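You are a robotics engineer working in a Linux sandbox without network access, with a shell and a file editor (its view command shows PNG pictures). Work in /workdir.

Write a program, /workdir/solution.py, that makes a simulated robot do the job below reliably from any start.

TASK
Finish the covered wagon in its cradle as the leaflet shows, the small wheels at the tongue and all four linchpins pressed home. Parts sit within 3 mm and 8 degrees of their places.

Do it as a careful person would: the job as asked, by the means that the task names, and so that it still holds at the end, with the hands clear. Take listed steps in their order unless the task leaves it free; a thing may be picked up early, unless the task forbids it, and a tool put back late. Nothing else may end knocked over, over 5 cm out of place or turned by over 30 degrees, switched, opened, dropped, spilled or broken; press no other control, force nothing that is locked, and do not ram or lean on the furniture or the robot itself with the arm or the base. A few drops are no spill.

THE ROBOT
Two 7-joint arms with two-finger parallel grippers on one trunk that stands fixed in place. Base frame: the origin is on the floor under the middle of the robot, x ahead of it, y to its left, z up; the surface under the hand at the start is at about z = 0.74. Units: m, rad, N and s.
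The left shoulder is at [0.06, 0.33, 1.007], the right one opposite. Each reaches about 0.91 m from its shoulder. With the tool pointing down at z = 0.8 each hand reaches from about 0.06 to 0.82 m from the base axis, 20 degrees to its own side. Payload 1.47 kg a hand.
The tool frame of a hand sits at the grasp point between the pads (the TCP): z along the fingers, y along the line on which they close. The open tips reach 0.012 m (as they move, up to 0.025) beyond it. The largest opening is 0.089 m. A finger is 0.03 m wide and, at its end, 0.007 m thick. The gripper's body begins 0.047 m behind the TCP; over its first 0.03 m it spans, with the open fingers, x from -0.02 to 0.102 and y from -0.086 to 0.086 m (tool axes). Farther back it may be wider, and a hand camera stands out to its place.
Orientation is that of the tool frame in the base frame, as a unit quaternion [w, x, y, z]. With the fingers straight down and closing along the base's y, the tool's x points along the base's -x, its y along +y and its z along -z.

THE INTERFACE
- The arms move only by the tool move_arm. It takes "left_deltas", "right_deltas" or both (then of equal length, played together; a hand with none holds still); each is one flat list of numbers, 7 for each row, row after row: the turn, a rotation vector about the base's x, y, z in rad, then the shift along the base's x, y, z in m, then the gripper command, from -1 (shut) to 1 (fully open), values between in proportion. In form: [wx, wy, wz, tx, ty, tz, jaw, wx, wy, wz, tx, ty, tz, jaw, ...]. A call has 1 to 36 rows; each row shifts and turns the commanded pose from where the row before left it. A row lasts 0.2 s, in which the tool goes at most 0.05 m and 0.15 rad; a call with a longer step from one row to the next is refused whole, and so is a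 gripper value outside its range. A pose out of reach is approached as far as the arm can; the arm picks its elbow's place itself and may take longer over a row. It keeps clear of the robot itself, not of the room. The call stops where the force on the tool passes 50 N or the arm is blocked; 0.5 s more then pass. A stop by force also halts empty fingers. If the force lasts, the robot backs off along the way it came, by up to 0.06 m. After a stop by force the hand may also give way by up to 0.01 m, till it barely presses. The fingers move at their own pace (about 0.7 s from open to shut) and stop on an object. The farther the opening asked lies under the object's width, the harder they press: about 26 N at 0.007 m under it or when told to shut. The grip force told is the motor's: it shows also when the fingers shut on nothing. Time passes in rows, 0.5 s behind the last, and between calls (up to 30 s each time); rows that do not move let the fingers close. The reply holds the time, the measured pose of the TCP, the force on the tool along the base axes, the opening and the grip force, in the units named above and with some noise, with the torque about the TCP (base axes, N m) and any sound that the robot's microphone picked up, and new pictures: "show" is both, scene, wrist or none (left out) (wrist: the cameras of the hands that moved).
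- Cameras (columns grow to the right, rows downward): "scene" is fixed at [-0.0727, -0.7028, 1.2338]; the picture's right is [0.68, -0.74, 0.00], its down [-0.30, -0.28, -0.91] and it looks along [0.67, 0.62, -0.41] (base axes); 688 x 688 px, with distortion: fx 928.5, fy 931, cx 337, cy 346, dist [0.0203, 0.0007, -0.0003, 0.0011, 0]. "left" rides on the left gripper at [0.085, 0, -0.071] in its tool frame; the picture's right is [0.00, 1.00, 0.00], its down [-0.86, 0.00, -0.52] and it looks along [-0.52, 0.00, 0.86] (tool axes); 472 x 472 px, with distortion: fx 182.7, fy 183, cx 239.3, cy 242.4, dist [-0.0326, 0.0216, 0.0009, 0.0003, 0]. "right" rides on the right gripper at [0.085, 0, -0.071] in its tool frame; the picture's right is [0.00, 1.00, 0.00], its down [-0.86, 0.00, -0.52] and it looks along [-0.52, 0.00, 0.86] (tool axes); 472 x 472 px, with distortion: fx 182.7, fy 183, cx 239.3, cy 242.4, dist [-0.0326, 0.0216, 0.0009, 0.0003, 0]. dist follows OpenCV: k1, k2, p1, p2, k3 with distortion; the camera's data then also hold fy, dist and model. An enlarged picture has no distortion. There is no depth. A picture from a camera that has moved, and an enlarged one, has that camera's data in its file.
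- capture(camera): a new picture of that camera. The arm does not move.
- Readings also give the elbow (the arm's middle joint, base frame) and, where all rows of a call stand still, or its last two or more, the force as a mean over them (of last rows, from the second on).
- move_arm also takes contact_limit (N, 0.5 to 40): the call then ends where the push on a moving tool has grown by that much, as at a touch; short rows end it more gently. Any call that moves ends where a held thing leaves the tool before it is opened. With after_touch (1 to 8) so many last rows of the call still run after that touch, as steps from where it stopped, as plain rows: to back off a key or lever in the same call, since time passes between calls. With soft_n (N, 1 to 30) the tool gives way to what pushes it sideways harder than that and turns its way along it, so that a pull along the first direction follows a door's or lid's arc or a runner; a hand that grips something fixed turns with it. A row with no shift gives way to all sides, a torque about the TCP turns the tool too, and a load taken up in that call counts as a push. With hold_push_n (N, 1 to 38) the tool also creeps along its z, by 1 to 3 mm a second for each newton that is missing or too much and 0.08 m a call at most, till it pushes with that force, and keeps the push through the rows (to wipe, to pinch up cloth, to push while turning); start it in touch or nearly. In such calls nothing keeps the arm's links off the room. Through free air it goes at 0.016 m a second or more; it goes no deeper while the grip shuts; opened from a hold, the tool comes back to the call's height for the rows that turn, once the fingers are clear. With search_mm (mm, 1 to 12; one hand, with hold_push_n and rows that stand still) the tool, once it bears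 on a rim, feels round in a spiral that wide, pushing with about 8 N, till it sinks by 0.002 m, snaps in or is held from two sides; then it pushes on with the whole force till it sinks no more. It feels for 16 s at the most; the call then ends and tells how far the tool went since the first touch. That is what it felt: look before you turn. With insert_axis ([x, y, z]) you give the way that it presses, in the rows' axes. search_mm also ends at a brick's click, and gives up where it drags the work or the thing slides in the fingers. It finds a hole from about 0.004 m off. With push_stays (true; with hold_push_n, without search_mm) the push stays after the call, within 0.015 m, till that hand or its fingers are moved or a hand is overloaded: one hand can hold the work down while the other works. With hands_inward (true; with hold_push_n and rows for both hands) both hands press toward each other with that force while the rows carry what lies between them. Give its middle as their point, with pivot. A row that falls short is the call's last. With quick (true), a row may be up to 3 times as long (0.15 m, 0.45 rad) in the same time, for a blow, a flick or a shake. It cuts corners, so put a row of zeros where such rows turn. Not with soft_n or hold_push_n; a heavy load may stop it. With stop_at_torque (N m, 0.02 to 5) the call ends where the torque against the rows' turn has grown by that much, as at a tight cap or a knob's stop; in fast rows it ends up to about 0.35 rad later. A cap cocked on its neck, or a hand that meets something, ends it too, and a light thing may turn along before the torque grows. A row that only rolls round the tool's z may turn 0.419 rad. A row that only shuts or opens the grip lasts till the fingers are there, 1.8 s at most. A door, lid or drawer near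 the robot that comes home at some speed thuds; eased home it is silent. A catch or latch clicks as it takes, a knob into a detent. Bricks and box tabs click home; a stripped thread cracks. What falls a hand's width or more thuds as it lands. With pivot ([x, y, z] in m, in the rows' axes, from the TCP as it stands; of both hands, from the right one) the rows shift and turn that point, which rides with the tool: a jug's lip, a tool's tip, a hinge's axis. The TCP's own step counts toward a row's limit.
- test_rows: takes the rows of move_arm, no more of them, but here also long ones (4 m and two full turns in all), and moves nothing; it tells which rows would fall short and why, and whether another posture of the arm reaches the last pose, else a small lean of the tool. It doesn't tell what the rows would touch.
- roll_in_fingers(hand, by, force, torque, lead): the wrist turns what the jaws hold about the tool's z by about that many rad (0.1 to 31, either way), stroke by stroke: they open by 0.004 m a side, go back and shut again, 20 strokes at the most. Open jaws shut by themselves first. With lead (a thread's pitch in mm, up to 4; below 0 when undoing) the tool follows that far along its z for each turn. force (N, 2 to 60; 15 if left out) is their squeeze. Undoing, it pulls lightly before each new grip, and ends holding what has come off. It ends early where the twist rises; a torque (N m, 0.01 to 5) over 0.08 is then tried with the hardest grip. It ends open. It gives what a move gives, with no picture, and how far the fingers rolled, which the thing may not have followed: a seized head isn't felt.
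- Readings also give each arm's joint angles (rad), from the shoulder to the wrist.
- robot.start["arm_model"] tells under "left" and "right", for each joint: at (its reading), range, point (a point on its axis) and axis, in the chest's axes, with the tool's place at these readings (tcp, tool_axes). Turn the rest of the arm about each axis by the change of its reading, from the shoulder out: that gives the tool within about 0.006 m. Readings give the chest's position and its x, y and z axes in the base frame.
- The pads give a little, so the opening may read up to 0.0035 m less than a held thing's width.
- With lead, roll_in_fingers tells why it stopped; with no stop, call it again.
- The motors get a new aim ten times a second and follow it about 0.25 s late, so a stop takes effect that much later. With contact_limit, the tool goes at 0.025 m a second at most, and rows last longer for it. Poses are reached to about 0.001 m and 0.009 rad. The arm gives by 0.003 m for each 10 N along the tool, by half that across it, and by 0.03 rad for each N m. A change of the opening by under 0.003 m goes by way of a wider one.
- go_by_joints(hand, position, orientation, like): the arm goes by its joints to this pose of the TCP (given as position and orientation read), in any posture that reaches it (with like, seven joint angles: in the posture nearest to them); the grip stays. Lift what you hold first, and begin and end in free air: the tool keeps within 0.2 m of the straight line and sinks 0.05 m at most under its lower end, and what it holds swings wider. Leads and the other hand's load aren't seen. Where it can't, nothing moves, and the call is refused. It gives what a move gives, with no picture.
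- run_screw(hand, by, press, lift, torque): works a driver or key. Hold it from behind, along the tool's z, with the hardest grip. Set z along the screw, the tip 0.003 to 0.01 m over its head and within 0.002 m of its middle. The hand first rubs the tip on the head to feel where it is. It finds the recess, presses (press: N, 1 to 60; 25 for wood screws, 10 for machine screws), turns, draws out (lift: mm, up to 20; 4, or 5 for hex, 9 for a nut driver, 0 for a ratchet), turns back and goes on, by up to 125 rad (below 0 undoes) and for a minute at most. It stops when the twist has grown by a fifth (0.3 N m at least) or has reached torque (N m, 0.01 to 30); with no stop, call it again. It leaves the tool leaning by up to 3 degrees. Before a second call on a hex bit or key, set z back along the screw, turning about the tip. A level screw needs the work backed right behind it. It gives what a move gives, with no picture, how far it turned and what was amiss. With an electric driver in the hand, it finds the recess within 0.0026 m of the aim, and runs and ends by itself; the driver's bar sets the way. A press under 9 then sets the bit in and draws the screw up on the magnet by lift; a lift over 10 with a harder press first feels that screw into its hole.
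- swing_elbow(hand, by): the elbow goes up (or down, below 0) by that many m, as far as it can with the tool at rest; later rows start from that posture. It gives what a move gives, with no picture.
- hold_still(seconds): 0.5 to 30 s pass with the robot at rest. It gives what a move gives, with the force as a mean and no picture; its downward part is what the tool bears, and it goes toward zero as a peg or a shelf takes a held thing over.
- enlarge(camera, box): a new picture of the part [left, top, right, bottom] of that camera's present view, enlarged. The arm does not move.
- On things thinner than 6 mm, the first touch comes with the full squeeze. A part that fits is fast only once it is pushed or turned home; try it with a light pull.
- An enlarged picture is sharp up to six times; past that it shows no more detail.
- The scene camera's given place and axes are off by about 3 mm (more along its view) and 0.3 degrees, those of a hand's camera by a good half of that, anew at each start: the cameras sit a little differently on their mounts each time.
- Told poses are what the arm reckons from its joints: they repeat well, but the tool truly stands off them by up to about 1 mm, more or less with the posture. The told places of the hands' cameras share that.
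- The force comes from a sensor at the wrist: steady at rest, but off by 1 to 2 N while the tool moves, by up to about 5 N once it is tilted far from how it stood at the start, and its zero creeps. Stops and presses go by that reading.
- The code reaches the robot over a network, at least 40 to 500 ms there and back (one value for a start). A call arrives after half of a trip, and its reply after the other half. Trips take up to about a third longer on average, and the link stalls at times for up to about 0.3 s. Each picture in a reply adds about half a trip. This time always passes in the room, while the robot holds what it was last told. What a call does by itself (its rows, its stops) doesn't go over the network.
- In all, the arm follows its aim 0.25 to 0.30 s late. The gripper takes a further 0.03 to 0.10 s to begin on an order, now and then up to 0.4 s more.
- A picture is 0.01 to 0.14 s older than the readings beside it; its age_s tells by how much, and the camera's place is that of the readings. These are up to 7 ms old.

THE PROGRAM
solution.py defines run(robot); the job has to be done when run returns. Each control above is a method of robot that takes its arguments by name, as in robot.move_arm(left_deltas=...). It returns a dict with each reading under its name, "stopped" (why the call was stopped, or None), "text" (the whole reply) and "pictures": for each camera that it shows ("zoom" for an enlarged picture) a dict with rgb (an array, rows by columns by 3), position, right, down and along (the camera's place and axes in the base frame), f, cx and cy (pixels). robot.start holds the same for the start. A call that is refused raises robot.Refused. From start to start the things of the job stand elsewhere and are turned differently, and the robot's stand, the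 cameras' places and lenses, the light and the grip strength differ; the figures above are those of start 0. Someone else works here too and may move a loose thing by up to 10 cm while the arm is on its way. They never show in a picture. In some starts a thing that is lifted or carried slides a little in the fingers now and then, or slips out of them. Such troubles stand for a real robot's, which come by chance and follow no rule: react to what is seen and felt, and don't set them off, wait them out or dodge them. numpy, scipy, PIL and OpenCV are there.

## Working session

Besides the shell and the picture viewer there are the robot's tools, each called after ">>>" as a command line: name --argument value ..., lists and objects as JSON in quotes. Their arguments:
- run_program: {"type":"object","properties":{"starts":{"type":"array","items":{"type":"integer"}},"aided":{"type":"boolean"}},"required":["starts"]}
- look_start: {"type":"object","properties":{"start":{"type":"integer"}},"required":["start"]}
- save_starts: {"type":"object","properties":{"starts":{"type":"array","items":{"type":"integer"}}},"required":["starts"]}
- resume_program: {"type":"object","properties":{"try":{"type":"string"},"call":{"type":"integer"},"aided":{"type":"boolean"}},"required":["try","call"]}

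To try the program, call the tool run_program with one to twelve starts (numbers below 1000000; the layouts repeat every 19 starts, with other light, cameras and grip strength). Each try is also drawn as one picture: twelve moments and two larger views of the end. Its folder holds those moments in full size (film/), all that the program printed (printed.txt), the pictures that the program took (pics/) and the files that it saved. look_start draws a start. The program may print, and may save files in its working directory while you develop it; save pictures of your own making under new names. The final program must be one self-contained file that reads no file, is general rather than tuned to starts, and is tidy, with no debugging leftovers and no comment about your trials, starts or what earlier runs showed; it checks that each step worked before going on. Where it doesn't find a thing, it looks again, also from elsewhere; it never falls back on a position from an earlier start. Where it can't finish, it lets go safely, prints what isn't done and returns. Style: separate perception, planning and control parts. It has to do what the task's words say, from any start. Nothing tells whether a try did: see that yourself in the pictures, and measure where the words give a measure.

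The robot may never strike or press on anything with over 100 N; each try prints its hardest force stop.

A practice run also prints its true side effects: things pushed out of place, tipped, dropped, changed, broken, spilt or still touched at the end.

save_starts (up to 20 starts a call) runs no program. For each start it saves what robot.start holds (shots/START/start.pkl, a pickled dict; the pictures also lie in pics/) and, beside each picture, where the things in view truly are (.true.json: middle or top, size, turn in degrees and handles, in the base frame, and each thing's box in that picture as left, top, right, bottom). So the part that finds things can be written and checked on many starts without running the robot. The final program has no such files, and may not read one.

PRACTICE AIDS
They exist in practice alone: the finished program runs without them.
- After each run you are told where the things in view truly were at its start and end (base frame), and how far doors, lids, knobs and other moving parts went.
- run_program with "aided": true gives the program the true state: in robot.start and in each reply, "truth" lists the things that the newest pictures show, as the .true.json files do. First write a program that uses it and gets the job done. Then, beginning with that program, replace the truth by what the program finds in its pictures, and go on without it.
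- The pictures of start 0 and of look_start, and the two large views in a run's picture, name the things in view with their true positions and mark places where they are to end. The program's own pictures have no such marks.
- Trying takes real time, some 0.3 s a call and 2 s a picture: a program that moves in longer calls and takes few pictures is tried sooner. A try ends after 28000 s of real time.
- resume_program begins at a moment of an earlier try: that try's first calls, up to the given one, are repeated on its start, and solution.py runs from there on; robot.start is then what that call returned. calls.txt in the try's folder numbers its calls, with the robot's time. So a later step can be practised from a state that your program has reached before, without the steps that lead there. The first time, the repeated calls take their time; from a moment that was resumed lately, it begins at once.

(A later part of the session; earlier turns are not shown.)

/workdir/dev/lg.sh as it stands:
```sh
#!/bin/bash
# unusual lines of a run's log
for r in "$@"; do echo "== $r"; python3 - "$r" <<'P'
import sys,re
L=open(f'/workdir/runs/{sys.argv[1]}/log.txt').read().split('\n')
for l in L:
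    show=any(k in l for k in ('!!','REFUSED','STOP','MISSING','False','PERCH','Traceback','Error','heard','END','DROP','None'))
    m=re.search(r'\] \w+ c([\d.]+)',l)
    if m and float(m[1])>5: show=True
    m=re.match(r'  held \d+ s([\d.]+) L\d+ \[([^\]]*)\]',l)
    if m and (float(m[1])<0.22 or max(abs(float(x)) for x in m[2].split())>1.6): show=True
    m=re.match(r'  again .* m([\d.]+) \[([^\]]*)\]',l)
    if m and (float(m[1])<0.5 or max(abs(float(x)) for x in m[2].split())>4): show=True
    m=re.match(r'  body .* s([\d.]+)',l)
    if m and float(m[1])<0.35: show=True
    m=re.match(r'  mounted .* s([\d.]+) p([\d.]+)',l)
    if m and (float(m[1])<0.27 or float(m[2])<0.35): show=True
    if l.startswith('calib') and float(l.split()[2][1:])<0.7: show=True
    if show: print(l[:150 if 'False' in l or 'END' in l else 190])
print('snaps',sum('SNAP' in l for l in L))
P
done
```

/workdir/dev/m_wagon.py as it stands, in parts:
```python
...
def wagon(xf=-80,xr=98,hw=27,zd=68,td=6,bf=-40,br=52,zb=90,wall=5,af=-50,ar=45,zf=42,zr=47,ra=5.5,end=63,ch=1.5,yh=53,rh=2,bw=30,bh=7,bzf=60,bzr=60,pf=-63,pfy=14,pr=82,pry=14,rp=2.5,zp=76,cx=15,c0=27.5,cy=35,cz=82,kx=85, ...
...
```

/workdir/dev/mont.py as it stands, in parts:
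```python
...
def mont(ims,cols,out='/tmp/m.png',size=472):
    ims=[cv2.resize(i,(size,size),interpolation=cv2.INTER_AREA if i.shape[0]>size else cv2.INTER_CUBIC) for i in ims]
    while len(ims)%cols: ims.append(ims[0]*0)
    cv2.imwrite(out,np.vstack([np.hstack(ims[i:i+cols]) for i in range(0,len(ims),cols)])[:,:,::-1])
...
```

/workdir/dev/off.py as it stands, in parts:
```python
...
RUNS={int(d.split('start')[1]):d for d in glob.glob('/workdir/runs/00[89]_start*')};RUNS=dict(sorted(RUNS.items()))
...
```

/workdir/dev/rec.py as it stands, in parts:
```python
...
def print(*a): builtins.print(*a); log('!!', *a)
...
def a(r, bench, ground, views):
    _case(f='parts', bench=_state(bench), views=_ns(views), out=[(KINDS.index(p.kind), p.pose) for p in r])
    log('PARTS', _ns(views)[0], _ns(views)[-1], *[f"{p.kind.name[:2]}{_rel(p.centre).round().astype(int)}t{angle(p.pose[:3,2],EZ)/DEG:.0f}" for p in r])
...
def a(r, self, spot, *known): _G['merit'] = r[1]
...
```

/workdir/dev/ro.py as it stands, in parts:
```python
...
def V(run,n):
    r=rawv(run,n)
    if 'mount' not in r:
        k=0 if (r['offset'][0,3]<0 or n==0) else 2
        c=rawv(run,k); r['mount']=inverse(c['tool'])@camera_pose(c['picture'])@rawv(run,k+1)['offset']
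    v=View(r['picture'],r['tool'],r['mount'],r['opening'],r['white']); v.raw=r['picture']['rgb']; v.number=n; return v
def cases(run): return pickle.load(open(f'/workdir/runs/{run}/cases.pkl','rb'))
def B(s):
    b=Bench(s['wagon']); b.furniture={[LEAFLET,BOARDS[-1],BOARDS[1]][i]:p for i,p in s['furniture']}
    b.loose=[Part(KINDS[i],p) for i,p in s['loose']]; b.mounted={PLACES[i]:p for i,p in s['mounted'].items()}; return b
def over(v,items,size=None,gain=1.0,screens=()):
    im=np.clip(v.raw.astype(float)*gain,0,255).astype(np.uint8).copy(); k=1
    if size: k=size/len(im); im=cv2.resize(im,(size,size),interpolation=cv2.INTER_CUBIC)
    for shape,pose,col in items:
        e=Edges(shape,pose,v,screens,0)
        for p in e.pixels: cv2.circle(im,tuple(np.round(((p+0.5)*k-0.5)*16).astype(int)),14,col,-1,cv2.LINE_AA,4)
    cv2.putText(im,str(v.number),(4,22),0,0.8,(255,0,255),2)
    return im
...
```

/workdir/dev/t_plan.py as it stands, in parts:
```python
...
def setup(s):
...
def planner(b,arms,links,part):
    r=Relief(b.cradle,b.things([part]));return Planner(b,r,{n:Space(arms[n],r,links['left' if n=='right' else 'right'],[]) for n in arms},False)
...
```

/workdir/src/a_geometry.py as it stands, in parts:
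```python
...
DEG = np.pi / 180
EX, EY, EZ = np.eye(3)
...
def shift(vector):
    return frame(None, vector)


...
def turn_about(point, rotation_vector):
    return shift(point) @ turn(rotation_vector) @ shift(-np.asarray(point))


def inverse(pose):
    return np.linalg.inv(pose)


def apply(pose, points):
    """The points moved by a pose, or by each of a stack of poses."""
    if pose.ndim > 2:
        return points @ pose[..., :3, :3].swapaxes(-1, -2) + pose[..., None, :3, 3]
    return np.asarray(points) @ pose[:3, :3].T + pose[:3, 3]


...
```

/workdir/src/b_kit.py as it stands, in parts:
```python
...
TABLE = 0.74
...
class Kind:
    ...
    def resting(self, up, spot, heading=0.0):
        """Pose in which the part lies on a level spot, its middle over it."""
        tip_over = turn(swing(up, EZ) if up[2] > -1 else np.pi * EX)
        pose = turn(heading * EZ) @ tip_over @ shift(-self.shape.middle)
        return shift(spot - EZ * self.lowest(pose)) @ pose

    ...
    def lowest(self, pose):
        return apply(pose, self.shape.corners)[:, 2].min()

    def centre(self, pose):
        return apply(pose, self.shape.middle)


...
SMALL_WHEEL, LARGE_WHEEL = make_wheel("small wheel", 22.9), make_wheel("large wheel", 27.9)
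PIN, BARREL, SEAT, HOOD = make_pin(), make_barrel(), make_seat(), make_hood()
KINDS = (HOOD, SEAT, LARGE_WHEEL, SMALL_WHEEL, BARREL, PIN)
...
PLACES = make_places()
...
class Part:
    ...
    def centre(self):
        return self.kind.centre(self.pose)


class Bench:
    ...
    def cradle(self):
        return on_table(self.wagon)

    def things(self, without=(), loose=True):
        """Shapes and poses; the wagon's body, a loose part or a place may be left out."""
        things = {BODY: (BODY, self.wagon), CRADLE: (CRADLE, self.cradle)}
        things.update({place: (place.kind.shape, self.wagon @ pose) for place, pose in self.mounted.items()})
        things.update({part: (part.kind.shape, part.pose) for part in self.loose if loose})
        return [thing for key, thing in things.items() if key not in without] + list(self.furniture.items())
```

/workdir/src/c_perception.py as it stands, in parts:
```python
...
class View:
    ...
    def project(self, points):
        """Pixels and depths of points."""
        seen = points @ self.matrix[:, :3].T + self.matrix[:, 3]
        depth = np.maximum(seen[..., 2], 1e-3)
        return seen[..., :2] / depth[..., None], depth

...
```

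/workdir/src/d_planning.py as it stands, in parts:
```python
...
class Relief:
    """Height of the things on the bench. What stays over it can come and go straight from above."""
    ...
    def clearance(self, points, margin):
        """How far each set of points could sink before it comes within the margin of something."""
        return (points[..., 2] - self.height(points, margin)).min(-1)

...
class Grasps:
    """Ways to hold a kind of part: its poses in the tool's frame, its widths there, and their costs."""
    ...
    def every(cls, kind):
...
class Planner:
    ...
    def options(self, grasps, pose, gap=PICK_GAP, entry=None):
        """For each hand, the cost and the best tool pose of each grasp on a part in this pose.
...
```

```bash
cd /workdir; dev/lg.sh 016_start10 016_start11 016_start17 | cut -c1-200 | awk '!(/wagon does not/ && c++>1)' | head -110
```

```text
== 016_start10
DROP small wheel mid [-34.2 162.3 108.1]
!! left front wheel: the small wheel slipped out of the fingers
  REFUSED 308 go_by_joints it found no way there; nothing moved [0.29, 0.19, 0.0, 2.25, 0.91, 0.75, 1.15] [0.06, 0.17, -0.02, 2.39, 1.23, 0.74, -2.3]
right rear linchpin [call 445, 888s] left c9.5 short0 lean60 cant-0 cam93 held [-8.1  0.0 28.6] at [-52.8 291.6  15.0]
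DROP linchpin mid [-52.4 289.9  91.7]
!! right rear linchpin: the linchpin slipped out of the fingers
DROP barrel over [ 80.7 -13.8 127.8]
!! left barrel: the barrel slipped out of the fingers
END 753 1654 cpu 244 {'go_by_joints': [88.0, 345.0, 526.0], 'move_arm': [476.0, 826.0, 824.0], 'enlarge': [188.0, 220.0, 0.0]}
snaps 4
== 016_start11
DROP large wheel lift [ 21.7 137.4  89.0]
!! left rear wheel: the large wheel slipped out of the fingers
DROP linchpin over [-50.3 -54.2 113.9]
   218 heard: thud
!! left front linchpin: the linchpin slipped out of the fingers
!! Looking round: no free way for the left arm
right front linchpin [call 450, 826s] right c6.7 short0 lean22 cant0 cam91 held [-16.5   0.0  29.0] at [  29.3 -198.8   10.2]
  again [110, 111] m0.80 [-1.3 -6.7  4.8][   2.4 -126.8 -126.8] low9.0 tw90
right front linchpin [call 455, 836s] right c10.8 short7 lean52 cant-0 cam129 held [-7.3  0.0 28.0] at [-109.0 -105.5    6.0]
right rear linchpin [call 499, 918s] right c12.1 short7 lean45 cant0 cam-88 held [-6.5  0.0 27.4] at [  28.3 -206.3   15.0]
  STOP 554 move_arm stopped in row 5 (right hand): the force on the tool changed by as much as was asked; the commanded pose now lies on the row's line, as far along as the tool got
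!! left barrel: the right arm was stopped: stopped in row 5 (right hand): the force on the tool changed by as much as was asked; the commanded pose now lies on the row's line, as far along a
DROP seat mid [-42.2 143.1 105.4]
!! seat: the seat slipped out of the fingers
!! seat: no seat was found that can be brought
!! Looking round: no free way for the left arm
!! seat: no seat was found that can be brought
!! seat: no seat was found that can be brought
!! seat: no seat was found that can be brought
!! Looking round: no free way for the right arm
!! seat: no seat was found that can be brought
!! seat: no seat was found that can be brought
!! seat: no seat was found that can be brought
!! Looking round: no free way for the left arm
!! Not done: seat, hood
END 1003 2101 cpu 378 {'go_by_joints': [160.0, 676.0, 886.0], 'move_arm': [525.0, 742.0, 700.0], 'enlarge': [318.0, 286.0, 0.0]}
snaps 4
== 016_start17
DROP large wheel over [ 43.3  73.7 108.5]
   316 heard: thud
!! right rear wheel: the large wheel slipped out of the fingers
  STOP 468 go_by_joints stopped (left hand): the held thing left the tool; the commanded pose is now the measured one
!! right rear linchpin: the linchpin slipped out of the fingers
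right rear linchpin [call 510, 997s] left c11.3 short7 lean52 cant0 cam-91 held [-7.3  0.0 28.0] at [ -58.5 -254.0   15.0]
right barrel [call 593, 1212s] left c8.6 short0 PERCH lean-22 cant0 cam163 held [-5.5  0.0 22.1] at [-128.0 -234.3   14.0]
DROP barrel mid [ 10.1 -95.1 110.7]
   609 heard: thud
!! right barrel: the barrel slipped out of the fingers
right barrel [call 654, 1376s] right c5.4 short0 PERCH lean0 cant-0 cam-114 held [-11.0   0.0  18.4] at [-47.3 -83.8  11.4]
right barrel [call 659, 1394s] left c6.8 short0 lean26 cant0 cam65 held [ 3.7  0.0 21.9] at [-46.7 -81.8  12.8]
right barrel [call 665, 1409s] left c4.9 short0 PERCH lean-3 cant0 cam-115 held [-13.0   0.0  18.4] at [-46.7 -82.1  11.8]
right barrel [call 670, 1421s] left c6.2 short0 lean26 cant0 cam65 held [ 3.7  0.0 21.9] at [-46.7 -82.0  11.9]
right barrel [call 675, 1434s] left c4.9 short0 PERCH lean-4 cant-0 cam-115 held [-13.0   0.0  18.4] at [-46.7 -82.1  11.9]
right barrel [call 680, 1445s] left c6.3 short0 lean-26 cant0 cam-115 held [-3.7  0.0 23.4] at [-46.2 -81.3  10.8]
  REFUSED 692 go_by_joints it found no way there; nothing moved [0.0, -0.33, 0.0, 1.27, -0.0, 2.21, 0.0] [0.98, 0.55, -0.02, 1.48, -0.39, 1.38, -0.91]
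DROP hood over [  6.0   0.5 158.4]
!! hood: the hood slipped out of the fingers
  body [183, 184, 185, 186] s0.20 L5360 [-0.4  0.2  0.6][ 0.4 -0.1 -0.2] #780
!! hood: the wagon does not show clearly
  body [187, 188, 189, 190] s0.21 L5428 [-0.5  0.5  1.1][ 0.6 -0.0 -0.2] #790
!! hood: the wagon does not show clearly
  body [191, 192, 193, 194] s0.20 L5410 [-0.7  0.3  1.1][ 0.7 -0.2 -0.2] #800
  body [195, 196, 197, 198] s0.22 L5406 [-0.4  0.4  1.0][ 0.7 -0.1 -0.2] #810
  body [199, 200, 201, 202] s0.21 L5398 [-0.5  0.3  0.7][ 0.7 -0.2 -0.1] #820
  body [203, 204, 205, 206] s0.21 L5401 [-0.6  0.1  0.9][ 0.6 -0.2 -0.1] #830
  body [207, 208, 209, 210] s0.21 L5437 [-0.7  0.6  1.2][ 0.8 -0.1 -0.1] #840
  body [211, 212, 213, 214] s0.20 L5439 [-0.6  0.7  1.2][ 1.0 -0.2 -0.2] #850
  body [215, 216, 217, 218] s0.21 L5399 [-0.6  0.3  0.9][ 0.7  0.0 -0.2] #860
  body [219, 220, 221, 222] s0.20 L5445 [-0.4  0.5  1.2][ 0.8 -0.0 -0.2] #870
  body [223, 224, 225, 226] s0.22 L5425 [-0.6  0.4  1.2][ 0.6 -0.2 -0.2] #880
  body [227, 228, 229, 230] s0.21 L5443 [-0.6  0.5  1.2][ 0.7 -0.2 -0.1] #890
  body [231, 232, 233, 234] s0.23 L5421 [-0.6  0.4  1.0][ 0.7 -0.2 -0.1] #900
  body [235, 236, 237, 238] s0.20 L5417 [-0.6  0.4  1.2][ 0.6 -0.1 -0.1] #910
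  body [239, 240, 241, 242] s0.21 L5440 [-0.2  0.7  0.9][ 0.8 -0.1 -0.2] #920
!! Not done: hood
END 921 1885 cpu 220 {'go_by_joints': [134.0, 490.0, 659.0], 'move_arm': [543.0, 873.0, 902.0], 'enlarge': [243.0, 286.0, 0.0]}
snaps 4
```

View /workdir/runs/016_start11/film.png

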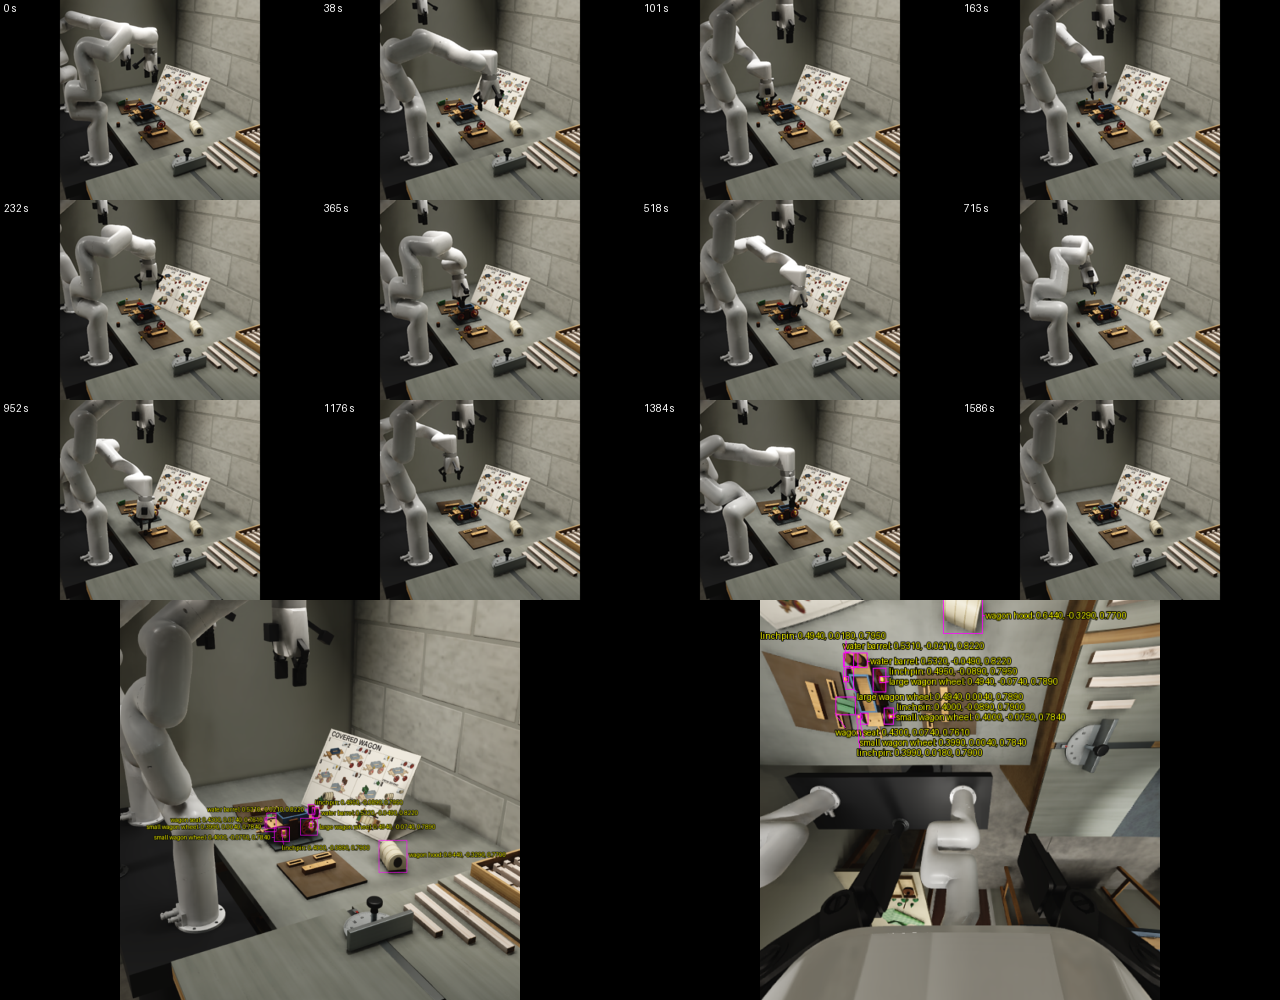

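```bash
cd /workdir; grep -A2000 "DROP seat" runs/016_start11/log.txt | grep -E "PARTS" | head -4 | cut -c1-200; echo; sed -n '/DROP barrel/,/^seat \[call/p' runs/016_start17/log.txt | grep -v mounted | cut -c1-210; echo; grep -B6 -A3 "STOP 554" runs/016_start11/log.txt | cut -c1-200;  grep -A1 "right front linchpin \[call 450" runs/016_start11/log.txt | cut -c1-200; grep PARTS runs/016_start11/log.txt | head -3 | cut -c1-330
```

```text
PARTS 168 183 se[-20 109  20]t88 ho[ 193 -293   30]t0
PARTS 188 201 se[-19 109  20]t88 ho[ 193 -294   30]t0
PARTS 206 221 se[-20 109  21]t89 ho[ 194 -293   30]t0
PARTS 226 241 se[-19 109  20]t89 ho[ 194 -294   30]t0

DROP barrel mid [ 10.1 -95.1 110.7]
   609 heard: thud
!! right barrel: the barrel slipped out of the fingers
  body [137, 138, 139, 140] s0.46 L6078 [ 0.0  1.5 -0.3][ 0.1 -0.2 -0.0] #621
PARTS 141 156 se[-175  130   18]t0 ho[  97 -308   38]t11 ba[-47 -84  11]t90
right barrel [call 654, 1376s] right c5.4 short0 PERCH lean0 cant-0 cam-114 held [-11.0   0.0  18.4] at [-47.3 -83.8  11.4]
  again [157, 158] m0.64 [0.7 1.9 1.4][-160.1   73.6   -0.0] low0.9 tw176
right barrel [call 659, 1394s] left c6.8 short0 lean26 cant0 cam65 held [ 3.7  0.0 21.9] at [-46.7 -81.8  12.8]
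  again [159, 160] m0.73 [-0.0 -0.2 -1.0][   4.6   10.0 -179.5] low0.0 tw179
right barrel [call 665, 1409s] left c4.9 short0 PERCH lean-3 cant0 cam-115 held [-13.0   0.0  18.4] at [-46.7 -82.1  11.8]
  again [161, 162] m0.71 [0.0 0.0 0.1][ -4.6  -9.9 179.6] low0.0 tw180
right barrel [call 670, 1421s] left c6.2 short0 lean26 cant0 cam65 held [ 3.7  0.0 21.9] at [-46.7 -82.0  11.9]
  again [163, 164] m0.72 [-0.0 -0.0 -0.0][   4.8   10.4 -179.3] low0.0 tw180
right barrel [call 675, 1434s] left c4.9 short0 PERCH lean-4 cant-0 cam-115 held [-13.0   0.0  18.4] at [-46.7 -82.1  11.9]
  again [165, 166] m0.71 [ 0.5  0.8 -1.1][ -4.9 -10.7 179.3] low-1.1 tw180
right barrel [call 680, 1445s] left c6.3 short0 lean-26 cant0 cam-115 held [-3.7  0.0 23.4] at [-46.2 -81.3  10.8]
  again [167, 168] m0.74 [ 0.1 -0.2  0.5][-0.2  0.1  0.1] low-0.6 tw0
  REFUSED 692 go_by_joints it found no way there; nothing moved [0.0, -0.33, 0.0, 1.27, -0.0, 2.21, 0.0] [0.98, 0.55, -0.02, 1.48, -0.39, 1.38, -0.91]
  held 169 s0.57 L221 [ 0.3  0.0 -0.6][0.1 0.4 0.1]
  body [170] s0.61 L444 [-0.1  2.0 -0.0][ 0.5  0.1 -0.2] #699
  held 171 s0.55 L217 [ 0.1 -0.0  0.1][0.1 0.8 0.1]
  body [170, 172] s0.63 L979 [-0.1  2.0 -0.0][ 0.5  0.3 -0.2] #702
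 9.8:-0.1/0.1a0.4 9.0:-0.2/0.1a0.3 6.5:-0.3/0.2a0.1 5.8:0.1/0.0a0.1 4.6:-0.1/0.2 3.7:-0.1/0.2 1.6:-0.2/0.2 -0.3:-0.2/0.4 True lean66 cant1 cam-104 off [-0.2 -0.3 -0.3]
  body [173] s0.65 L457 [-0.5  2.1  0.0][ 0.5  0.1 -0.2] #716
seat [call 716, 1501s] left c0.4 short0 lean-7 cant-0 cam-65 held [ 0.3  0.0 13.5] at [-174.5  129.0   18.0]

  body [122, 124] s0.53 L684 [-0.2 -1.4  0.5][-0.3  0.1  0.1] #520
 16.7:-0.1/0.1a0.5 14.5:-0.0/0.1a0.8 14.6:-0.1/0.2a0.9 14.6:-0.1/0.1a0.9 13.6:0.0/0.2a0.4 13.0:0.6/0.9a0.9 11.2:0.6/0.2a0.4 10.4:1.3/0.1 8.8:1.8/0.9 7.0:1.8/0.5 5.6:2.4/0.5 4.8:5.3/1.3 3.9:6.2/1.4 1.2
  body [125] s0.52 L521 [ 0.1 -1.5  0.1][-0.1  0.1  0.2] #544
  mounted right rear linchpin 125 s0.60 p0.96 L51 [ 0.1  0.1 -0.2][-0.5 -0.5 -0.1]
left barrel [call 544, 1035s] right c0.8 short0 lean-15 cant0 cam-15 held [ 8.0  0.0 15.8] at [ -82.3 -224.6   23.0]
  again [126, 127] m0.51 [-0.1  0.9  0.0][ 0.0  0.0 -0.8] low9.0 tw1
  STOP 554 move_arm stopped in row 5 (right hand): the force on the tool changed by as much as was asked; the commanded pose now lies on the row's line, as far along as the tool got
!! left barrel: the right arm was stopped: stopped in row 5 (right hand): the force on the tool changed by as much as was asked; the commanded pose now lies on the row's line, as far along as the tool
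  body [128, 129, 130, 131] s0.42 L6232 [-0.2  0.2  0.3][ 0.1 -0.1  0.1] #567
  mounted left front wheel 128 s0.40 p0.63 L872 [ 0.2 -1.3 -0.6][-0.3  0.2 -0.6]
right front linchpin [call 450, 826s] right c6.7 short0 lean22 cant0 cam91 held [-16.5   0.0  29.0] at [  29.3 -198.8   10.2]
  again [110, 111] m0.80 [-1.3 -6.7  4.8][   2.4 -126.8 -126.8] low9.0 tw90
PARTS 4 19 se[-65 268  27]t0 ba[-193  -17   14]t0 li[-134 -234   14]t0 li[  28 -205   15]t90 li[ 68 253  23]t0 li[ -9 305  23]t0 la[ 22 138  36]t90 sm[-66 152  31]t90 ba[ -82 -226   23]t0 la[  22 -175   36]t90 ho[ 194 -293   30]t0 sm[ -68 -175   31]t90
PARTS 34 49 la[ 41 171  31]t19 se[-66 267  27]t0 li[  27 -206   15]t90 li[-11 301  23]t0 li[-135 -235   14]t0 ba[-195  -17   14]t0 li[ 69 253  23]t0 ho[ 193 -294   30]t0 ba[ -82 -227   23]t0 sm[ -69 -175   32]t90 la[  21 -175   37]t90
PARTS 64 77 la[ 42 170  31]t19 se[-65 267  27]t0 li[  29 -199   10]t0 li[-109 -106    6]t90 li[ 69 251  23]t0 li[-134 -235   14]t0 ba[-193  -13   11]t90 ba[ -82 -227   23]t0 sm[ -68 -175   31]t90 ho[ 194 -293   30]t0
```

```bash
cd /workdir/dev; export OMP_NUM_THREADS=1 OPENBLAS_NUM_THREADS=1; python3 - <<'E'
from ro import *
run='016_start17'; ims=[]
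for c in cases(run):
    if c['f']=='again' and 157<=c['views'][0]<=167:
        for n in c['views']:
            v=V(run,n); im=over(v,[],size=300,gain=2.2)
            p=v.project(c['out'][None,:3,3])[0][0]*300/v.size; cv2.circle(im,tuple(p.astype(int).tolist()),3,(0,255,0),-1); ims.append(im)
mont(ims,4)
E
cat mont.py; cat t_case.py
```

```text
import sys,pickle,cv2,numpy as np
def load(run,i): return pickle.load(open(f'/workdir/runs/{run}/v{i:03d}.pkl','rb'))
def mont(ims,cols,out='/tmp/m.png',size=472):
    ims=[cv2.resize(i,(size,size),interpolation=cv2.INTER_AREA if i.shape[0]>size else cv2.INTER_CUBIC) for i in ims]
    while len(ims)%cols: ims.append(ims[0]*0)
    cv2.imwrite(out,np.vstack([np.hstack(ims[i:i+cols]) for i in range(0,len(ims),cols)])[:,:,::-1])
if __name__=='__main__':
    run=sys.argv[1];cols=int(sys.argv[2]);ims=[]
    for i in sys.argv[3:]:
        im=load(run,int(i))['rgb'].copy(); cv2.putText(im,i,(4,16),0,0.6,(255,0,255),2); ims.append(im)
    mont(ims,cols)
# replan from a recorded survey: python3 t_case.py RUN LAYOUT
import sys
from t_plan import *
import ro
run,s=sys.argv[1],int(sys.argv[2])
c=[c for c in ro.cases(run) if c['f']=='parts'][-1]
_,arms,links=setup(s)
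st=c['bench'];b=Bench(st['wagon']);b.furniture={[LEAFLET,BOARDS[-1],BOARDS[1]][i]:p for i,p in st['furniture']};b.mounted={PLACES[i]:p for i,p in st['mounted'].items()};b.loose=[Part(KINDS[i],p) for i,p in c['out']]
place=[p for p in PLACES if p not in b.mounted][0]
for p in b.loose:
    if p.kind is place.kind:
        P=planner(b,arms,links,p)
        for m in (P.direct(p,place),P.detour(p,place)):
            print(m and (m.hand,round(m.cost,1),desc(m.pick),m.short,m.perch is not None and m.perch[:3,3]))
```

View /tmp/m.png

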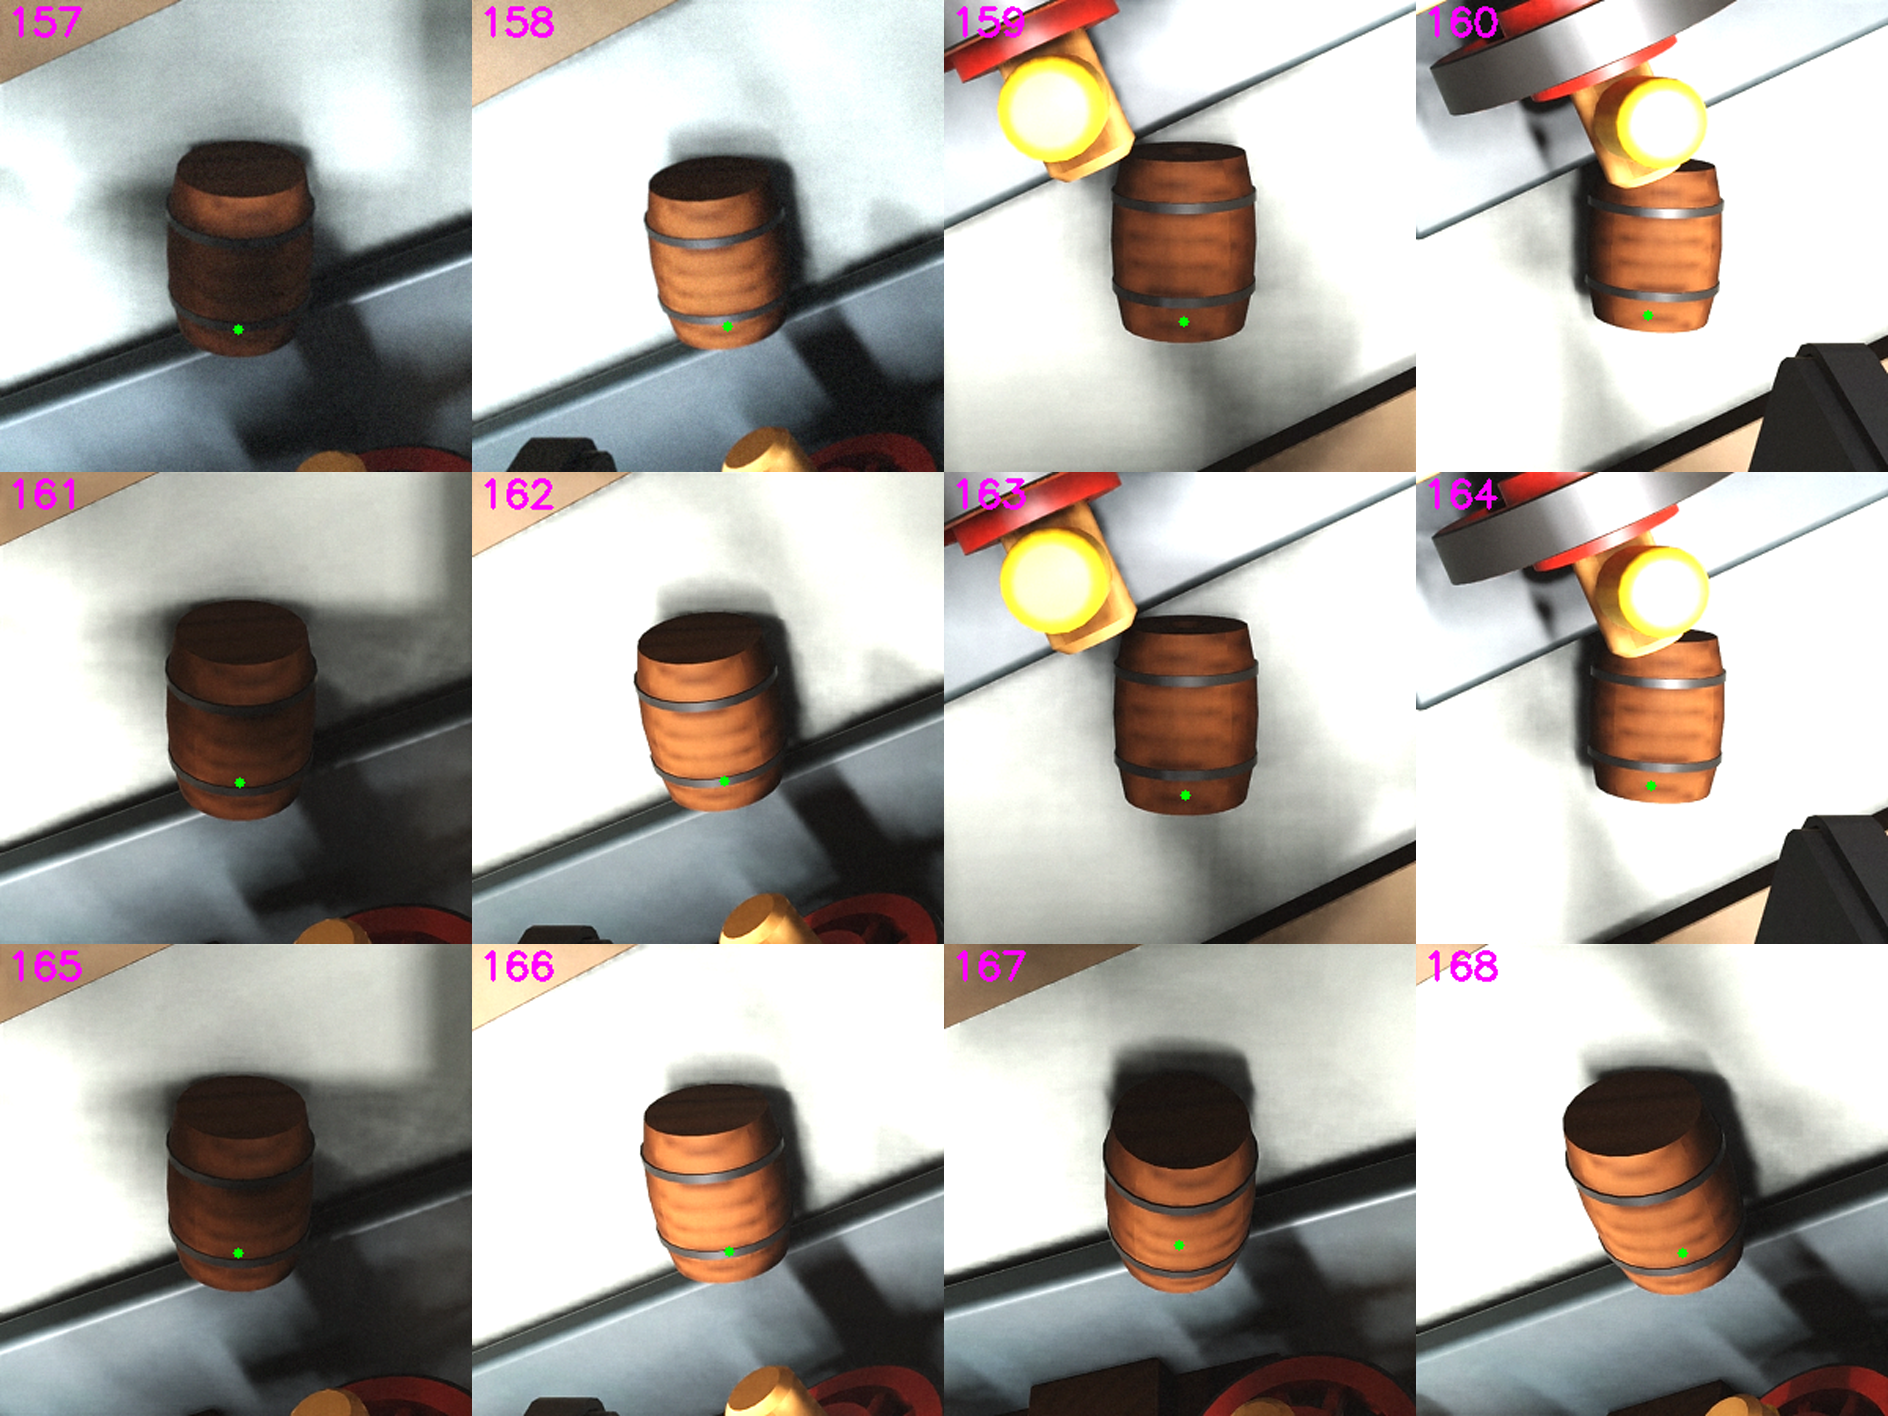

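```bash
cd /workdir/dev; export OMP_NUM_THREADS=1 OPENBLAS_NUM_THREADS=1; cat t_plan.py | head -30; python3 - <<'E'
from ro import *
run='016_start11'
c=[c for c in cases(run) if c['f']=='parts'][-1]; b=B(c['bench'])
P=[p for k,p in c['out'] if KINDS[k] is SEAT][0]; print(inverse(b.cradle)@P)
for s,p in b.furniture.items(): print(p[:3,3], np.arctan2(p[1,0],p[0,0])/DEG)
ims=[]
for n in c['views']:
    v=V(run,n); px,d=v.project(SEAT.centre(P))
    if (px>40).all() and (px<v.size-40).all():
        im=over(v,[(SEAT.shape,P,(255,0,255))],gain=1.6); x,y=px.astype(int); r=110
        ims.append(cv2.copyMakeBorder(im,r,r,r,r,0)[y:y+2*r,x:x+2*r])
mont(ims[:4],4,size=400)
E
```

```text
from off import *
def setup(s):
    run=RUNS[s];C=cradle(run);start=pickle.load(open(run+'/truth.pkl','rb'))['start']
    b=Bench(C);t=[t for t in truth(run) if 'leaflet' in t['name']][0];L=shift([*t['centre'][:2],TABLE])@turn(EZ*(t['yaw']+90)*DEG)@shift([-0.0965,0,0])
    b.furniture=dict(boards(run)+[(LEAFLET,L)])
    for t in truth(run):
        if t['name'] in NAMES:
            k=NAMES[t['name']];P=tpose(t)
            if 'wheel' not in k.name and t['tilt']>45:
                P=k.resting(-EZ if t['tilt']>150 else {PIN:EY,HOOD:EX,SEAT:-EY}[k],np.array([*t['centre'][:2],0.749 if t['foot_top_z'][0]>0.745 else 0.74]),t['yaw']*DEG)
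            b.loose.append(Part(k,k.levelled(P,0.1)))
    arms={n:Arm(start,n) for n in('right','left')};links={}
    for n,sd in(('right',-1),('left',1)):
        P=looking((0.32,0.33*sd,1.32),np.pi)[None];links[n]=arms[n].skeleton(arms[n].solve(P,arms[n].seeds(P,0))[0][0])
    return b,arms,links
def planner(b,arms,links,part):
    r=Relief(b.cradle,b.things([part]));return Planner(b,r,{n:Space(arms[n],r,links['left' if n=='right' else 'right'],[]) for n in arms},False)
def desc(T): 
    return f"lean{angle(-T[:3,2],EZ)/DEG*np.sign(T[2,0]+1e-9):.0f} cant{np.arcsin(T[2,1])/DEG:.0f} cam{np.arctan2(T[1,0],T[0,0])/DEG:.0f}"
def go(s,verbose=False,odd=None):
    b,arms,links=setup(s);o=f'{s}:'
    if odd: odd(b)
    for place in PLACES:
        t0=time.time();m=cheapest([planner(b,arms,links,p).direct(p,place) for p in b.loose if p.kind is place.kind]);tag=''
        if m is None:
            p=[p for p in b.loose if p.kind is place.kind][0];m=planner(b,arms,links,p).detour(p,place);tag='D'
            if m is None: o+=' NONE';b.loose.remove(p);continue
        if verbose:
            c,T=planner(b,arms,links,m.part).onto(m.grasp,place,m.short)[m.hand]
            k=place.kind;cc=apply(m.grasp.held[0],[g for g in k.grips if g[1]==m.grasp.widths[0]][0][2].mean(0))
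[[-0.27  0.14  0.95 -0.04]
 [-0.89  0.33 -0.3   0.11]
 [-0.36 -0.93  0.03  0.02]
 [ 0.    0.    0.    1.  ]]
[ 0.65 -0.01  0.74] 14.222076221498568
[ 0.43 -0.28  0.74] 0.11914165548887577
[0.44 0.18 0.74] -8.968010108708244
```

View /tmp/m.png

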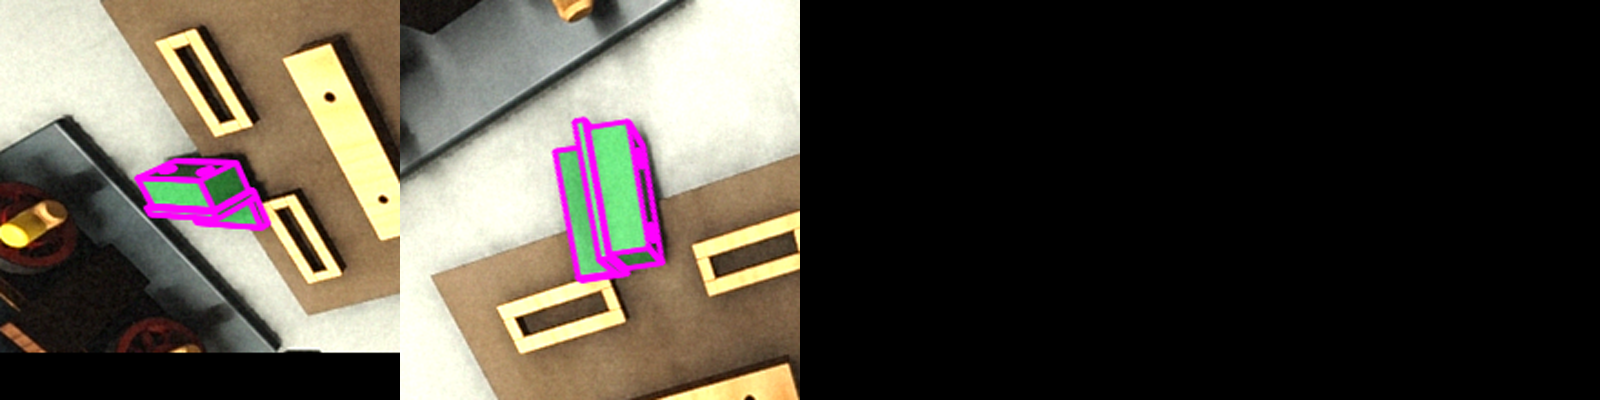

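```bash
cd /workdir/dev; sed -n 30,60p t_plan.py; cat off.py | head -40; grep -B3 -A1 "STOP 468" ../runs/016_start17/log.txt | cut -c1-200; grep -E "^ *46[6-9] " ../runs/016_start17/calls.txt
```

```text
            k=place.kind;cc=apply(m.grasp.held[0],[g for g in k.grips if g[1]==m.grasp.widths[0]][0][2].mean(0))
            print(place.name,m.hand,tag,round(m.cost,1),m.short,'side,depth',(np.array([cc[0],fingertip(m.grasp.widths[0])-cc[2]])*1000).round(1),'pick',desc(m.pick),'place',desc(T[0]),round(c[0],1),f'{time.time()-t0:.1f}s')
        o+=f' {tag}{m.hand[0]}{m.cost:.0f}';b.loose.remove(m.part)
        if len(place.shorts)>1 or m.short:
            q=planner(b,arms,links,None).push(place,place.shorts[-1]);o+=('s' if m.short and place.kind is PIN else '')+('!' if q is None else f'+{q.cost/2:.0f}')
            if verbose and q: print('   push',q.hand,desc(q.pick),(q.pick[:3,3]-(b.wagon@place.pose)[:3,3])*1000)
        b.mounted[place]=place.pose
    return o
if __name__=='__main__':
    if len(sys.argv)>1: go(int(sys.argv[1]),True)
    else:
        from multiprocessing import Pool
        for o in Pool(2).imap(go,list(RUNS)): print(o,flush=True)
import glob,pickle,time,sys,os
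for f in sorted(glob.glob('/workdir/src/*.py')): exec(compile(open(f).read(),f,'exec'))
from mont import mont
np.set_printoptions(precision=2,suppress=True,linewidth=190)
RUNS={int(d.split('start')[1]):d for d in glob.glob('/workdir/runs/00[89]_start*')};RUNS=dict(sorted(RUNS.items()))
def raw(run,i): return pickle.load(open(f'{run}/v{i:03d}.pkl','rb'))
def allraw(run): return [pickle.load(open(f,'rb')) for f in sorted(glob.glob(run+'/v*.pkl'))]
def truth(run): return pickle.load(open(run+'/truth.pkl','rb'))['truth']
def cradle(run):
    b=[t for t in truth(run) if t['name']=='wagon body'][0]['centre'];return shift([b[0]+0.011,b[1],TABLE])
def split(run):
    R=allraw(run);n=len(R)
    return dict(right=dict(look=R[0:2],fing=R[n-14:n-11],tiles=R[4:n-14]+R[n-11:n-9]),left=dict(look=R[2:4],fing=R[n-5:n-2],tiles=R[n-9:n-5]+R[n-2:]))
def draw(view,items,screens=(),gamma=0.7):
    im=(255*(view.rgb/255.)**gamma).astype('u1')
    for sh,T in items:
        e=Edges(sh,T,view,screens,0.001)
        m=e.matches(np.zeros(6),0.0002)[0]
        for p,k in zip(e.pixels,m): cv2.circle(im,(int(p[0]*16),int(p[1]*16)),10,(0,255,0) if k>0.3 else(255,0,255),-1,cv2.LINE_AA,4)
    return im

def mk(r,cor=np.eye(4),white=np.ones(3)): return View(r['picture'],cor,r['tool'],r['opening'],white)
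def views(run):
    out={}
    for h,d in split(run).items():
        cor=camera_correction(mk(d['fing'][0]))[0];w=white_of(mk(d['look'][0]));out[h]={k:[mk(r,cor,w) for r in v] for k,v in d.items()}
    return out
NAMES={'small wagon wheel':SMALL_WHEEL,'large wagon wheel':LARGE_WHEEL,'linchpin':PIN,'water barrel':BARREL,'wagon seat':SEAT,'wagon hood':HOOD}
def tpose(t):
    k=NAMES[t['name']];R=turn(EZ*t['yaw']*DEG)
    if 'wheel' in k.name:R=R@turn(EX*np.pi/2)
    return shift(t['centre'])@R@shift(-k.shape.middle)
def boards(run):
    return [(BOARDS[1 if 'seat' in t['name'] else -1],shift([*t['centre'][:2],TABLE])@turn(EZ*(t['yaw']+90)*DEG)) for t in truth(run) if 'board' in t['name']]
  mounted right front linchpin 94 s0.82 p0.97 L46 [ 0.1  0.1 -0.3][-0.2  0.6  0.0]
right rear linchpin [call 453, 866s] left c3.2 short0 lean7 cant0 cam-59 held [-13.0   0.0  28.1] at [-109.2 -285.5   13.5]
  again [95, 96] m0.85 [-0.2  1.0  0.0][0.0 0.0 0.0] low0.0 tw0
  STOP 468 go_by_joints stopped (left hand): the held thing left the tool; the commanded pose is now the measured one
!! right rear linchpin: the linchpin slipped out of the fingers
466 762.7 s move_arm
467 764.1 s move_arm
468 766.6 s go_by_joints
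469 769.9 s go_by_joints
```

```bash
cd /workdir/dev; cat > t_fall.py <<'E'
"""random landings of a slipped part: how often is there a plan?  t_fall.py N [kind letters]"""
from t_plan import *
from scipy.optimize import minimize
def land(kind,relief,xy,rng):
    ups={SMALL_WHEEL:[EZ],LARGE_WHEEL:[EZ],PIN:[EY],BARREL:[EY,EY,EY,EZ,-EZ],SEAT:[EZ,EZ,-EY,-EY,EY,EX,-EZ],HOOD:[EZ,EZ,EX,EX,-EZ,EY]}[kind]
    P=kind.resting(ups[rng.integers(len(ups))],np.r_[xy,TABLE],rng.uniform(0,6.3));c=kind.centre(P)
    def pose(a):
        Q=turn_about(c,[a[0],a[1],0])@P
        return shift(-relief.clearance(apply(Q,kind.points),0)*EZ)@Q
    r=minimize(lambda a:kind.centre(pose(a))[2]+0.002*np.linalg.norm(a),[0,0],method='Nelder-Mead',options=dict(initial_simplex=[[0,0],[.1,0],[0,.1]],xatol=2e-3,fatol=1e-5))
    return pose(r.x)
def case(seed,ki):
    rng=np.random.default_rng(seed*10+ki);s=list(RUNS)[rng.integers(len(RUNS))];b,arms,links=setup(s);kind=KINDS[ki]
    places=[p for p in PLACES if p.kind is kind];place=places[rng.integers(len(places))]
    for q in PLACES[:PLACES.index(place)]:
        b.loose.remove([p for p in b.loose if p.kind is q.kind][0]);b.mounted[q]=q.pose
    part=[p for p in b.loose if p.kind is kind];part=part[rng.integers(len(part))]
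    relief=Relief(b.cradle,b.things([part]));goal=(b.wagon@place.pose)[:2,3]
    while True:
        xy=part.centre[:2]+rng.uniform(0,1)**2*(goal-part.centre[:2])+rng.normal(0,0.03,2)
        d=xy-b.cradle[:2,3]
        if not(-0.22<d[0]<0.2 and abs(d[1])<0.54): continue
        P=land(kind,relief,xy,rng)
        if kind.lowest(P)<TABLE+0.0115 and kind.centre(P)[2]<TABLE+0.012+kind.shape.radius*(1 if kind in (SEAT,HOOD) else .9): break
    part.pose=P;return s,b,arms,links,part,place
def job(a):
    s,b,arms,links,part,place=case(*a);t=time.time();P=planner(b,arms,links,part);k=part.kind
    for name in ('direct','detour','rescue'):
        m=hasattr(P,name) and getattr(P,name)(part,place)
        if m: break
    n=sum(np.isfinite(c).sum() for c,_ in P.options(Grasps.every(k),part.pose).values()) if not m else ''
    return k.name,name if m else 'NONE',f"{a} L{s} {place.name} at {((part.centre-b.cradle[:3,3])*1e3).round().astype(int)} up{part.pose[2,:3].round(2)} picks {n}",time.time()-t,m and m.cost
if __name__=='__main__':
    from multiprocessing import Pool
    kinds=[int(c) for c in (sys.argv[2] if len(sys.argv)>2 else '012345')]
    N=collections.defaultdict(collections.Counter);T=collections.defaultdict(list)
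    for k,how,d,t,c in Pool(2).imap(job,[(i,k) for k in kinds for i in range(int(sys.argv[1]))]):
        N[k][how]+=1;T[k].append(t)
        if how=='NONE': print(d,flush=True)
    for k in N: print(k,dict(N[k]),f'max {max(T[k]):.0f}s')
E
export OMP_NUM_THREADS=1 OPENBLAS_NUM_THREADS=1; time python3 t_fall.py 40
```

```text
(10, 0) L12 hood at [ -50 -266   48] up[-0.53  0.07  0.85] picks 0
(1, 1) L3 seat at [-84 114   9] up[ 0.    0.62 -0.78] picks 0
(3, 1) L9 seat at [150 334   9] up[ 0.    0.62 -0.78] picks 146
(4, 1) L10 seat at [-80 151  16] up[ 0.02  0.39 -0.92] picks 195
(5, 1) L6 seat at [-49 432   9] up[-0.    0.62 -0.78] picks 94
(10, 1) L5 seat at [-145   51    9] up[-0.    0.62 -0.78] picks 172
(18, 1) L11 seat at [-105  112   28] up[0.85 0.5  0.16] picks 0
(19, 1) L1 seat at [-57 129  20] up[ 0.    0.83 -0.56] picks 302
(20, 1) L5 seat at [-207   -1    9] up[-0.    0.62 -0.78] picks 264
(29, 1) L0 seat at [-77  55  35] up[-1.   -0.    0.03] picks 0
(32, 1) L6 seat at [-50  99  12] up[ 0. -1.  0.] picks 0
(39, 1) L3 seat at [-104   72    9] up[-0.    0.62 -0.78] picks 93
(25, 3) L9 left front wheel at [-67  56  32] up[-0.91  0.06  0.41] picks 0
(21, 4) L0 left barrel at [29 79 13] up[0.06 0.98 0.19] picks 0
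(3, 5) L1 left rear linchpin at [  -4 -196   15] up[0. 1. 0.] picks 0
(4, 5) L16 right front linchpin at [  9 -79   6] up[0. 1. 0.] picks 0
(7, 5) L10 left front linchpin at [-18  50  16] up[0. 1. 0.] picks 0
(8, 5) L11 left front linchpin at [ -16 -176   16] up[ 0.47 -0.88 -0.07] picks 0
(15, 5) L1 left rear linchpin at [  15 -213   15] up[0. 1. 0.] picks 0
(19, 5) L4 left front linchpin at [-64 206  15] up[0. 1. 0.] picks 0
(21, 5) L16 right rear linchpin at [ 57 -59  15] up[ 0.09 -0.9   0.42] picks 0
(22, 5) L13 right front linchpin at [-77  47  16] up[0. 1. 0.] picks 0
(27, 5) L4 right rear linchpin at [ 66 -84   6] up[0. 1. 0.] picks 0
(30, 5) L5 right front linchpin at [  51 -184    8] up[ 0.03  0.98 -0.21] picks 0
(37, 5) L5 right rear linchpin at [96 65  8] up[ 0.02  0.98 -0.2 ] picks 0
hood {'detour': 17, 'direct': 22, 'NONE': 1} max 4s
seat {'detour': 7, 'NONE': 11, 'direct': 22} max 3s
large wheel {'direct': 30, 'detour': 10} max 5s
small wheel {'direct': 34, 'detour': 5, 'NONE': 1} max 4s
barrel {'direct': 28, 'detour': 11, 'NONE': 1} max 9s
linchpin {'detour': 14, 'NONE': 11, 'direct': 15} max 3s
real	3m4.888s
user	5m48.364s
sys	0m14.164s
```

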